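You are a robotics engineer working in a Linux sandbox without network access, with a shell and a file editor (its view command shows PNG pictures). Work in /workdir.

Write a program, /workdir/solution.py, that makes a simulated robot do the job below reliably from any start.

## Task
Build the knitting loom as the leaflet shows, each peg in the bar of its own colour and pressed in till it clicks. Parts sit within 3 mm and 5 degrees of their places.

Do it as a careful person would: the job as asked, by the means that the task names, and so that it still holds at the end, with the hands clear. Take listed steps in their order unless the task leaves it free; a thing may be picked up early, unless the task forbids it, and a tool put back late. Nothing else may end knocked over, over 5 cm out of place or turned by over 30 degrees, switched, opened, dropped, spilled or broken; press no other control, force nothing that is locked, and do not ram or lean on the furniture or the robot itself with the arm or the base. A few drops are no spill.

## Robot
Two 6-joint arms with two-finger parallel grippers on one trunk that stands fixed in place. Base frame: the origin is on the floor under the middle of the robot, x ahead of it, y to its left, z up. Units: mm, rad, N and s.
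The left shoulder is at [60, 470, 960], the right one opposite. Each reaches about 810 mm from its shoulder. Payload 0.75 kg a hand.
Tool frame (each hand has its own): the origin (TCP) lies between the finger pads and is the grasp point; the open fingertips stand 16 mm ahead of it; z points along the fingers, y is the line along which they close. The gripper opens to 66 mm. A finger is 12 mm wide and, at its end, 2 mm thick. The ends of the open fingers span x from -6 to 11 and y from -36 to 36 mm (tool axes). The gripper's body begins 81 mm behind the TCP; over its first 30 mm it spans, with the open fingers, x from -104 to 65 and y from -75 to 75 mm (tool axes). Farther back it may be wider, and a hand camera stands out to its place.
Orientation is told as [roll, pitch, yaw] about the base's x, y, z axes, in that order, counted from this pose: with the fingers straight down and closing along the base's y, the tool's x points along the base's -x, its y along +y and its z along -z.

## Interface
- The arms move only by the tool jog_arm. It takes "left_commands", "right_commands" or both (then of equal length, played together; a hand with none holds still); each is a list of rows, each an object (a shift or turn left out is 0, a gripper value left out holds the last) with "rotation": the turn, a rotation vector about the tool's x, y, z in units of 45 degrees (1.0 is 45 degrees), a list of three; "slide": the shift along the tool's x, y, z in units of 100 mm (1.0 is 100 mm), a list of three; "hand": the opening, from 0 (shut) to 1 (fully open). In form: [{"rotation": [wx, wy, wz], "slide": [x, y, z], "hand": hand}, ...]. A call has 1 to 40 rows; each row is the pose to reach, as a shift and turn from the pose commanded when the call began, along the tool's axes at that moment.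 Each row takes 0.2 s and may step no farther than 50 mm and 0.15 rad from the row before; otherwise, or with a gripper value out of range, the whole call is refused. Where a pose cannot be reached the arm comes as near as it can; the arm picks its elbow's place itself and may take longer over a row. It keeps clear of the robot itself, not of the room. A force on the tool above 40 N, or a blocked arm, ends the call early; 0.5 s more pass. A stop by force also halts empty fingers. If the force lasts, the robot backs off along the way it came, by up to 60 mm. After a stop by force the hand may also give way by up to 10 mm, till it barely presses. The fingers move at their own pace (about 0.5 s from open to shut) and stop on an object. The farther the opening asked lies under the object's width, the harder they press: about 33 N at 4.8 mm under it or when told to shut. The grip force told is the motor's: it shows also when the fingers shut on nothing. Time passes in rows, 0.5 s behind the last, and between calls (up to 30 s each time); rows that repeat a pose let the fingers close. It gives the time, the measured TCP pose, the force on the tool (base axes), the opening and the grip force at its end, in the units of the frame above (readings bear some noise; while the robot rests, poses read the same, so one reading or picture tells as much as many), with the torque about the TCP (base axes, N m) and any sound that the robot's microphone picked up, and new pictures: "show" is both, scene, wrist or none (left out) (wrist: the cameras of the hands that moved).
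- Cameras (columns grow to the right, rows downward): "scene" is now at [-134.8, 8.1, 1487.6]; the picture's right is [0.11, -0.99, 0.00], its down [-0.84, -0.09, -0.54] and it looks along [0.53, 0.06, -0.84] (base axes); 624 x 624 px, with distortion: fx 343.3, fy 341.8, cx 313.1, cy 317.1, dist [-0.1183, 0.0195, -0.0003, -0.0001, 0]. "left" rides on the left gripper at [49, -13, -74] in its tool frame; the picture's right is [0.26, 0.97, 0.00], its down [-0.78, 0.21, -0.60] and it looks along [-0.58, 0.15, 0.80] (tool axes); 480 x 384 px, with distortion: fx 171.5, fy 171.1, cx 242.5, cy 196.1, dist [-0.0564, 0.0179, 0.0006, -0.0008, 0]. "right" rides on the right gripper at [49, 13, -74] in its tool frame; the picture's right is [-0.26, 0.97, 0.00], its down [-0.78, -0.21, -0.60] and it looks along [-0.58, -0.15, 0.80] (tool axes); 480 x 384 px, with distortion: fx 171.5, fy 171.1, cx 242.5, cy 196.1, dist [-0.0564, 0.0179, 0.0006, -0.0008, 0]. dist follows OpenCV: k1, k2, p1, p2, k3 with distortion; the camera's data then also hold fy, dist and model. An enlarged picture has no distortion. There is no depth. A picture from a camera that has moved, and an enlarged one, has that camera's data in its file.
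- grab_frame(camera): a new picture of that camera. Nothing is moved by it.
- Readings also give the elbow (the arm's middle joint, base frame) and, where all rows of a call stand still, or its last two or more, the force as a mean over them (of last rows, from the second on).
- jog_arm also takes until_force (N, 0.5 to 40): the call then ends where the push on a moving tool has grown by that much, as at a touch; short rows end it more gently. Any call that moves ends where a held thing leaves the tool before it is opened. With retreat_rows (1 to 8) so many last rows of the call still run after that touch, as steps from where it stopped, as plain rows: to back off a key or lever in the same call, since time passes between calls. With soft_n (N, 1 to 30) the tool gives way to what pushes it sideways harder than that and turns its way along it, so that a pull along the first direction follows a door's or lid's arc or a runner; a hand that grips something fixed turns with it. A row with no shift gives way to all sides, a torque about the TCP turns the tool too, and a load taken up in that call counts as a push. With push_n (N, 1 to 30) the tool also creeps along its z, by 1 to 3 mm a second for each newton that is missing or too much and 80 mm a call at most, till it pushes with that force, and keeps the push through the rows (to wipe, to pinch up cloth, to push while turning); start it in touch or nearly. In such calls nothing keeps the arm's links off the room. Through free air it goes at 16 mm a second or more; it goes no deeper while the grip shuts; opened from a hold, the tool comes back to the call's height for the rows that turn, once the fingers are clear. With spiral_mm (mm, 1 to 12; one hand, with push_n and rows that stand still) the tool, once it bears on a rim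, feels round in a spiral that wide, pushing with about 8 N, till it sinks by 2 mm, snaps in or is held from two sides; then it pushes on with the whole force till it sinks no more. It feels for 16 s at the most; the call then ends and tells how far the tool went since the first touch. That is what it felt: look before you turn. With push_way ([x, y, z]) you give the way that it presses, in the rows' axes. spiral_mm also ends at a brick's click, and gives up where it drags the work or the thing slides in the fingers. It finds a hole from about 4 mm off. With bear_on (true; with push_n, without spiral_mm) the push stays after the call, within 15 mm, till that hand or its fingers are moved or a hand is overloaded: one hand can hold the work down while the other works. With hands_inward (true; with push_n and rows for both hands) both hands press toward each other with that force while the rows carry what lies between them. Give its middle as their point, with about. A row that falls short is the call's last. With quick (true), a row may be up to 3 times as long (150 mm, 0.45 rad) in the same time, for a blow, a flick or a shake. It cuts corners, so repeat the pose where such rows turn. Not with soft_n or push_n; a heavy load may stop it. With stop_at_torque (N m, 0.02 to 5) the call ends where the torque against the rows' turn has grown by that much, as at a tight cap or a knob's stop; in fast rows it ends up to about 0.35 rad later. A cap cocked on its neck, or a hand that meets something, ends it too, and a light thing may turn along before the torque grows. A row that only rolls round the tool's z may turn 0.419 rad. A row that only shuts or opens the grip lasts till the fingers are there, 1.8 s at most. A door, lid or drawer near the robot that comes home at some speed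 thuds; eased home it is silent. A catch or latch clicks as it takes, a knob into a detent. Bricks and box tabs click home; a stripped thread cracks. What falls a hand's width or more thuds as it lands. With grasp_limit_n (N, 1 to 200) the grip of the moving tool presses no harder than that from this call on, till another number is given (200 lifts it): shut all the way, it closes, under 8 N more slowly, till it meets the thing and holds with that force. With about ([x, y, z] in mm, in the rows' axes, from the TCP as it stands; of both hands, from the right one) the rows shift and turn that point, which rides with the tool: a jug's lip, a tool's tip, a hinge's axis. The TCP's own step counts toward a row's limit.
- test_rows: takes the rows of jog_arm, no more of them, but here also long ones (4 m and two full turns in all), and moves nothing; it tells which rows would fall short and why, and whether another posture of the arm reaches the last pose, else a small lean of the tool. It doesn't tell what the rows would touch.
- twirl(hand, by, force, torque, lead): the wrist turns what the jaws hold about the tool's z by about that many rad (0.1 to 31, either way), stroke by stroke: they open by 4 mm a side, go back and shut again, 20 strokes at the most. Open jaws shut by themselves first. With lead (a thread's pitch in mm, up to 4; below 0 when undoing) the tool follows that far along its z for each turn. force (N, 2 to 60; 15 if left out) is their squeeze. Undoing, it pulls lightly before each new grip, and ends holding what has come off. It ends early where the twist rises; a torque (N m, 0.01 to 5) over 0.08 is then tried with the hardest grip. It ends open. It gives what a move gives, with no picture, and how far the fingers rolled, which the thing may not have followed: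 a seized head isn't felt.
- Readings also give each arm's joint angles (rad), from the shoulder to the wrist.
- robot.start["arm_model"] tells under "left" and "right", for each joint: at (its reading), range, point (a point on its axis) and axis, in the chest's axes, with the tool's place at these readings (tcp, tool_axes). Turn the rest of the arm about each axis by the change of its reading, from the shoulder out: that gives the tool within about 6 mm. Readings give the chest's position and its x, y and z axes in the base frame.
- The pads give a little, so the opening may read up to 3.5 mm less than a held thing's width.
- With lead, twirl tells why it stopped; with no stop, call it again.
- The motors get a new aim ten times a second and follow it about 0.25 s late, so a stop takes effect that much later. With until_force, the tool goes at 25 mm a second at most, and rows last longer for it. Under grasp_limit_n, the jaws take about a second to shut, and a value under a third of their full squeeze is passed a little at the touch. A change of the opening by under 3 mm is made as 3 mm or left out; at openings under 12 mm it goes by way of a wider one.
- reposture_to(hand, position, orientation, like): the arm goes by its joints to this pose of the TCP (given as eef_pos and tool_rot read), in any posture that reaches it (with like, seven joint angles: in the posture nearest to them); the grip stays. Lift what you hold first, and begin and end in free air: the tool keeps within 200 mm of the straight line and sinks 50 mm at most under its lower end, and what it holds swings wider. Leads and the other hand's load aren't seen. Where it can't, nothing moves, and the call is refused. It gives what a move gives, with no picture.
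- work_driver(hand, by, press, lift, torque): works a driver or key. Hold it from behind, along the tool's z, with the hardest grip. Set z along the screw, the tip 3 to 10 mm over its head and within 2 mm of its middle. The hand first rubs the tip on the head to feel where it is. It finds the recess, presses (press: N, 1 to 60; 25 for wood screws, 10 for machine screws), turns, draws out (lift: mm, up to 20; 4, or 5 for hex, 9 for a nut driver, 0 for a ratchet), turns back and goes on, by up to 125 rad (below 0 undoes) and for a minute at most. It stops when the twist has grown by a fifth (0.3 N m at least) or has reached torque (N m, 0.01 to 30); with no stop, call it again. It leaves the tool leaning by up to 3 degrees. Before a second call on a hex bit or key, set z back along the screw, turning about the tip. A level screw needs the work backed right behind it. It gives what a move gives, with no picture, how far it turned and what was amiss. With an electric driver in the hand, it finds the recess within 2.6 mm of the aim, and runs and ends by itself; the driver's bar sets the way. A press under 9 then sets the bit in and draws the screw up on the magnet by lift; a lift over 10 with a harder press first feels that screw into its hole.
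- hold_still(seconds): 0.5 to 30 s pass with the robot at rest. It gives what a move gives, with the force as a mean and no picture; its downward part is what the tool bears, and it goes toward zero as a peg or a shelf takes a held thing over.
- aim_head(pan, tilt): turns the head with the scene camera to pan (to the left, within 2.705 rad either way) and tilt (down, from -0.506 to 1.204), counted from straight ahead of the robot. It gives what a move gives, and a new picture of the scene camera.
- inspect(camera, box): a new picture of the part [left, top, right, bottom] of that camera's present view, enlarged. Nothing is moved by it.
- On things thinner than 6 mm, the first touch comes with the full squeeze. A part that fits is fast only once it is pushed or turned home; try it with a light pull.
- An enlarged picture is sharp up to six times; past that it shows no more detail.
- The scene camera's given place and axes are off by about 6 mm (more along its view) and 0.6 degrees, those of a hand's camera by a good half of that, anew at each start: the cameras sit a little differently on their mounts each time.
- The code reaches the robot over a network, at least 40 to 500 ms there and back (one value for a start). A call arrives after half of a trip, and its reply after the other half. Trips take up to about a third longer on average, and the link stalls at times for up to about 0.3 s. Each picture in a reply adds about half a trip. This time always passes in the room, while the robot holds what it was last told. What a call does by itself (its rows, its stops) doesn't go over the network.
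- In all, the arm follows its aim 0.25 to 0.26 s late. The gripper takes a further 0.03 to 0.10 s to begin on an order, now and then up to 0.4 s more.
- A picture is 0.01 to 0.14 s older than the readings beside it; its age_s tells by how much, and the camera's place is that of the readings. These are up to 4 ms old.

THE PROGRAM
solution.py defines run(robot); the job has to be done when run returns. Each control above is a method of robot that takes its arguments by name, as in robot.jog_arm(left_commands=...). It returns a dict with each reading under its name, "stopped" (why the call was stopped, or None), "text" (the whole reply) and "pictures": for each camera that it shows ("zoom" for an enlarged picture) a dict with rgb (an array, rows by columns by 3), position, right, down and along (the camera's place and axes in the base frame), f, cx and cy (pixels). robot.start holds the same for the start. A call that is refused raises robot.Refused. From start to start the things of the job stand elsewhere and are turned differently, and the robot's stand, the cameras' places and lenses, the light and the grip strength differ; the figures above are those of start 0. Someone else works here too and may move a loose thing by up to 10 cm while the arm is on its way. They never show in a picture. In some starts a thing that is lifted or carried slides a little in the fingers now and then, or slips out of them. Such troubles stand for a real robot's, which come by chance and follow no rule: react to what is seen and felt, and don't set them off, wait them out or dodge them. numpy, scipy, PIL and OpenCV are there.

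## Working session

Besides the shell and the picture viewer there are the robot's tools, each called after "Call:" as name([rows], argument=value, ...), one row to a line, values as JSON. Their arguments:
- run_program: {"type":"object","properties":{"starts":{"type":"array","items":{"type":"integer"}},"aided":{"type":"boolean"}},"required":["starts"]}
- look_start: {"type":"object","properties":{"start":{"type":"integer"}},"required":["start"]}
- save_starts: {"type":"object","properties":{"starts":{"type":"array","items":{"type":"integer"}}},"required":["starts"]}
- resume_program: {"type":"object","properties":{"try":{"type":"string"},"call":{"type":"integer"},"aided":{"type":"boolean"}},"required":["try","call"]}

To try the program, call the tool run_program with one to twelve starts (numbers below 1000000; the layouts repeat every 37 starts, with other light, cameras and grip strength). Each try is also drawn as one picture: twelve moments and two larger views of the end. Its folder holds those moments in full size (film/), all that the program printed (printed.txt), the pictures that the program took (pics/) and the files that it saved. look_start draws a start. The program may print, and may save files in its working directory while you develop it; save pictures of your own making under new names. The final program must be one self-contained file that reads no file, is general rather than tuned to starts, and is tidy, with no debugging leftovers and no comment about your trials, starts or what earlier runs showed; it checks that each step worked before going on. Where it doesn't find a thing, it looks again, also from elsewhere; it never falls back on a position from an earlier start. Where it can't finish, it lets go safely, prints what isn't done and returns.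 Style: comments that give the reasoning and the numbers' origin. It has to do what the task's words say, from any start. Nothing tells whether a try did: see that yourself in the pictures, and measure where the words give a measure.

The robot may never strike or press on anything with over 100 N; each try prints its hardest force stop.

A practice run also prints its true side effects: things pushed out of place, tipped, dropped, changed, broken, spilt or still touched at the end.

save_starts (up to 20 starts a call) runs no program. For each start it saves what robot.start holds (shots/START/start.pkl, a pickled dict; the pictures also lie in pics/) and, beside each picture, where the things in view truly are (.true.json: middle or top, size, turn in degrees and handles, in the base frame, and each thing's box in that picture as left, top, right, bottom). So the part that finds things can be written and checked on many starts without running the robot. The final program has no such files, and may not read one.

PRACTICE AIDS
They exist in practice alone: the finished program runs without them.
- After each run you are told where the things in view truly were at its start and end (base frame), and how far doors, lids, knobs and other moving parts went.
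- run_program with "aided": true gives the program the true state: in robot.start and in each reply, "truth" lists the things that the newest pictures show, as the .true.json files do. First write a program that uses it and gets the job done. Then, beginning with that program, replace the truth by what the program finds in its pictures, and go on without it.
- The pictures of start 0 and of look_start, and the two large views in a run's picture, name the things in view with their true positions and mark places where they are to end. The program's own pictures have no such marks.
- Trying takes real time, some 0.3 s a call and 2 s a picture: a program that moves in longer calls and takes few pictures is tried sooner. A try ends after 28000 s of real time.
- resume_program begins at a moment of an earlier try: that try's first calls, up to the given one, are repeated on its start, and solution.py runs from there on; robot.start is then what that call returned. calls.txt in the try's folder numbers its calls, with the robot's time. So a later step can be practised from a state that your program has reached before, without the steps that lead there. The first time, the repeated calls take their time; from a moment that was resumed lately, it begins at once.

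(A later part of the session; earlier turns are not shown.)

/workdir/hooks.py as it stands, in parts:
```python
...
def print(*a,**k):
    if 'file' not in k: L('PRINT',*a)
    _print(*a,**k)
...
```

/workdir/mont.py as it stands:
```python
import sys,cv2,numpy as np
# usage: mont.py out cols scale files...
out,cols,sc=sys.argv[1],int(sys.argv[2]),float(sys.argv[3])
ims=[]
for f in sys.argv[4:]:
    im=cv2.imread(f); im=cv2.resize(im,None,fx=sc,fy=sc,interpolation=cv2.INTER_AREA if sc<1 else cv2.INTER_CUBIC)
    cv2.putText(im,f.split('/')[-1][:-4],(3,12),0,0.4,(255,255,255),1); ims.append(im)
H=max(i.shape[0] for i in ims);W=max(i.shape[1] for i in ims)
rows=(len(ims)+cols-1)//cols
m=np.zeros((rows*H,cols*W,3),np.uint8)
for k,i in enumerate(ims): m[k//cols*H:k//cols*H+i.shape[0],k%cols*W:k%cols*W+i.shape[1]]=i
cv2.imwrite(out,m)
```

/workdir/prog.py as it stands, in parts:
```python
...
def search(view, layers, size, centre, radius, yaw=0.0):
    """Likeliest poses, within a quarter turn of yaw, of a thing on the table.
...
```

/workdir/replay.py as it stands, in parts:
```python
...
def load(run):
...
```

```bash
cd /workdir && cat > slides.py <<'EOF'
import sys,glob,re
import numpy as np
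for d in sorted(sum([glob.glob('/workdir/runs/'+a+'*') for a in sys.argv[1:]],[])):
    last=None; out=[]
    try: lines=open(d+'/log.txt').readlines()
    except: continue
    for l in lines:
        if l.startswith(('pick_peg','pick_bar')): last=None
        m=re.search(r'grip \[(.*?)\] \[(.*?)\]',l)
        if m and ' OK ' in l:
            g=np.array((m[1]+' '+m[2]).split(),float)
            if last is not None and (np.linalg.norm((g-last)[:3])>2 or np.linalg.norm((g-last)[3:])>3.5): out.append('%s %s %s'%(l[1:5],'peg' if 'peg' in l else 'bar',(g-last).round(1)))
            last=g
    if out: print(d[14:],*out,sep=' | ')
EOF
python3 slides.py 02 03; grep -il "slip\|slid" runs/*/printed.txt runs/*/log.txt runs/*/calls.txt 2>/dev/null | head; ls runs/033_start53; ls runs | wc -l
```

```text
022_start0 | v045 bar [-0.7  0.  -0.5  6.   1.   0. ]
022_start17 | v265 bar [0.2 0.  2.5 0.  0.  0. ] | v355 bar [-0.5  0.1 -0.2  5.   0.   0. ] | v356 bar [ 0.4  0.3 -0.1 -4.   0.   0. ]
024_start17 | v014 bar [-0.1  0.2  2.   1.  -1.   0. ]
025_start6 | v014 bar [ 0.1  0.   2.4 -1.   0.   0. ] | v048 bar [ 0.1 -0.7 -2.5  2.   1.  -1. ]
026_start12 | v050 bar [-0.7  0.  -0.7  4.   0.  -1. ] | v056 bar [-0.6  0.  -0.8  4.   0.  -1. ]
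026_start9 | v176 bar [-1.  -0.5  0.6  3.   1.  -2. ]
032_start12 | v280 peg [-0.6 -0.5  2.   1.   0.  -1. ] | v309 peg [-0.5 -0.4  2.   1.   0.   0. ] | v319 peg [-0.5 -0.4  1.9  1.   0.   0. ] | v378 bar [-2.  -0.4 -0.5  3.   1.  -2. ]
033_start10 | v125 peg [-1.5 -0.4  0.4  3.   0.  -2. ]
033_start11 | v126 bar [-0.1 -0.1  2.5  0.   0.   0. ]
033_start17 | v040 bar [0.2 0.  2.  1.  0.  0. ]
033_start38 | v086 bar [-0.7 -0.6 -1.9  1.   1.  -1. ]
033_start44 | v032 bar [0.  0.  2.4 0.  0.  0. ] | v049 bar [ 0.9 -0.3 -0.3 -4.   0.   0. ]
033_start5 | v080 bar [0.4 0.  2.1 0.  0.  0. ]
033_start53 | v151 bar [-4.4 -2.3 -4.4  7.  -1.  -3. ]
calls.txt
film
film.png
log.txt
pics
printed.txt
solution.py
st
states.pkl
v001.jpg
v002.jpg
v003.jpg
v004.jpg
v005.jpg
v006.jpg
v007.jpg
v008.jpg
v009.jpg
v010.jpg
v011.jpg
v012.jpg
v013.jpg
v014.jpg
v015.jpg
v016.jpg
v017.jpg
v018.jpg
v019.jpg
v020.jpg
v021.jpg
v022.jpg
v023.jpg
v024.jpg
v025.jpg
v026.jpg
v027.jpg
v028.jpg
v029.jpg
v030.jpg
v031.jpg
v032.jpg
v033.jpg
v034.jpg
v035.jpg
v036.jpg
v037.jpg
v038.jpg
v039.jpg
v040.jpg
v041.jpg
v042.jpg
v043.jpg
v044.jpg
v045.jpg
v046.jpg
v047.jpg
v048.jpg
v049.jpg
v050.jpg
v051.jpg
v052.jpg
v053.jpg
v054.jpg
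v055.jpg
v056.jpg
v057.jpg
v058.jpg
v059.jpg
v060.jpg
v061.jpg
v062.jpg
v063.jpg
v064.jpg
v065.jpg
v066.jpg
v067.jpg
v068.jpg
v069.jpg
v070.jpg
v071.jpg
v072.jpg
v073.jpg
v074.jpg
v075.jpg
v076.jpg
v077.jpg
v078.jpg
v079.jpg
v080.jpg
v081.jpg
v082.jpg
v083.jpg
v084.jpg
v085.jpg
v086.jpg
v087.jpg
v088.jpg
v089.jpg
v090.jpg
v091.jpg
v092.jpg
v093.jpg
v094.jpg
v095.jpg
v096.jpg
v097.jpg
v098.jpg
v099.jpg
v100.jpg
v101.jpg
v102.jpg
v103.jpg
v104.jpg
v105.jpg
v106.jpg
v107.jpg
v108.jpg
v109.jpg
v110.jpg
v111.jpg
v112.jpg
v113.jpg
v114.jpg
v115.jpg
v116.jpg
v117.jpg
v118.jpg
v119.jpg
v120.jpg
v121.jpg
v122.jpg
v123.jpg
v124.jpg
v125.jpg
v126.jpg
v127.jpg
v128.jpg
v129.jpg
v130.jpg
v131.jpg
v132.jpg
v133.jpg
v134.jpg
v135.jpg
v136.jpg
v137.jpg
v138.jpg
v139.jpg
v140.jpg
v141.jpg
v142.jpg
v143.jpg
v144.jpg
v145.jpg
v146.jpg
v147.jpg
v148.jpg
v149.jpg
v150.jpg
v151.jpg
v152.jpg
v153.jpg
v154.jpg
v155.jpg
v156.jpg
v157.jpg
v158.jpg
v159.jpg
v160.jpg
v161.jpg
v162.jpg
v163.jpg
v164.jpg
v165.jpg
v166.jpg
v167.jpg
v168.jpg
v169.jpg
v170.jpg
v171.jpg
v172.jpg
v173.jpg
v174.jpg
v175.jpg
v176.jpg
v177.jpg
v178.jpg
v179.jpg
v180.jpg
v181.jpg
v182.jpg
v183.jpg
v184.jpg
v185.jpg
v186.jpg
v187.jpg
v188.jpg
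v189.jpg
v190.jpg
v191.jpg
v192.jpg
v193.jpg
v194.jpg
v195.jpg
v196.jpg
v197.jpg
v198.jpg
v199.jpg
v200.jpg
v201.jpg
v202.jpg
v203.jpg
v204.jpg
v205.jpg
v206.jpg
v207.jpg
v208.jpg
v209.jpg
v210.jpg
v211.jpg
v212.jpg
v213.jpg
v214.jpg
v215.jpg
v216.jpg
v217.jpg
v218.jpg
v219.jpg
v220.jpg
v221.jpg
v222.jpg
v223.jpg
v224.jpg
v225.jpg
v226.jpg
v227.jpg
v228.jpg
v229.jpg
v230.jpg
v231.jpg
v232.jpg
v233.jpg
v234.jpg
v235.jpg
v236.jpg
v237.jpg
v238.jpg
v239.jpg
v240.jpg
v241.jpg
v242.jpg
v243.jpg
v244.jpg
v245.jpg
v246.jpg
v247.jpg
v248.jpg
v249.jpg
v250.jpg
v251.jpg
v252.jpg
v253.jpg
v254.jpg
v255.jpg
v256.jpg
v257.jpg
v258.jpg
v259.jpg
v260.jpg
v261.jpg
v262.jpg
v263.jpg
v264.jpg
v265.jpg
v266.jpg
v267.jpg
v268.jpg
v269.jpg
v270.jpg
v271.jpg
v272.jpg
v273.jpg
v274.jpg
v275.jpg
v276.jpg
v277.jpg
v278.jpg
v279.jpg
v280.jpg
v281.jpg
v282.jpg
v283.jpg
v284.jpg
v285.jpg
v286.jpg
v287.jpg
v288.jpg
v289.jpg
v290.jpg
v291.jpg
v292.jpg
v293.jpg
v294.jpg
v295.jpg
v296.jpg
v297.jpg
v298.jpg
v299.jpg
v300.jpg
v301.jpg
v302.jpg
v303.jpg
v304.jpg
v305.jpg
v306.jpg
v307.jpg
v308.jpg
v309.jpg
v310.jpg
v311.jpg
v312.jpg
v313.jpg
v314.jpg
v315.jpg
v316.jpg
v317.jpg
v318.jpg
v319.jpg
v320.jpg
v321.jpg
v322.jpg
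v323.jpg
v324.jpg
v325.jpg
v326.jpg
v327.jpg
73
```

```bash
cd /workdir; ls shots | head -30 | tr '\n' ' '; python3 - <<'EOF'
import pickle
s=pickle.load(open('/workdir/shots/0/start.pkl','rb'))
for k,v in s['arm_model']['right'].items(): print(k,v)
EOF
ls runs/033_start0/st | sort -n | tr '\n' ' '; ls runs/033_start0/film; cat build.sh
```

```text
0 1 10 11 12 13 14 15 16 17 18 19 2 3 4 5 6 7 8 9 at [0.89082, 0.21276, 0.0, 1.35246, 0.00035, 1.58877, 0.88837]
range [[-3.05433, 3.05433], [-1.81514, 1.22173], [0.0, 0.0], [0.03491, 3.10669], [-3.05433, 3.05433], [-1.8326, 2.19911], [-3.05433, 3.05433]]
point [[60.0, -470.0, -48.1], [60.0, -470.0, 0.0], [60.0, -470.0, 0.0], [136.4, -375.5, 280.7], [262.2, -219.9, 281.8], [325.0, -142.2, 282.3], [324.2, -143.2, 177.6]]
axis [[0.0, 0.0, 1.0], [-0.7776, 0.6287, 0.0], [0.0, 0.0, 0.0], [-0.7776, 0.6287, 0.0], [0.6287, 0.7776, 0.0056], [-0.7776, 0.6287, 0.0004], [-0.0081, -0.0094, -0.9999]]
slides [False, False, False, False, False, False, False]
tcp [323.5, -144.1, 82.6]
tool_axes [[-1.0, -0.0017, 0.0074], [-0.0017, 1.0, -0.0094], [-0.0073, -0.0094, -0.9999]]
6.z 30.z 52.z 80.z 107.z 130.z 159.z 182.z 207.z 233.z 256.z 281.z 306.z 329.z 354.z 377.z 402.z 425.z 00_0s.png
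01_35s.png
02_75s.png
03_100s.png
04_143s.png
05_208s.png
06_297s.png
07_417s.png
08_579s.png
09_682s.png
10_801s.png
11_899s.png
# usage: build.sh [dev files...]  -> solution.py
cd /workdir; cat src/[a-z]_*.py "$@" > solution.py; cat src/[a-z]_*.py > prog.py
```

```bash
cd /workdir && python3 mont.py m.png 2 1.2 runs/033_start0/v001.jpg $(grep ' h wide' runs/033_start0/log.txt | tail -1 | awk '{print "runs/033_start0/"$1".jpg"}') runs/033_start17/v001.jpg $(grep ' h wide' runs/033_start17/log.txt | tail -1 | awk '{print "runs/033_start17/"$1".jpg"}')
```

```text
(no output)
```

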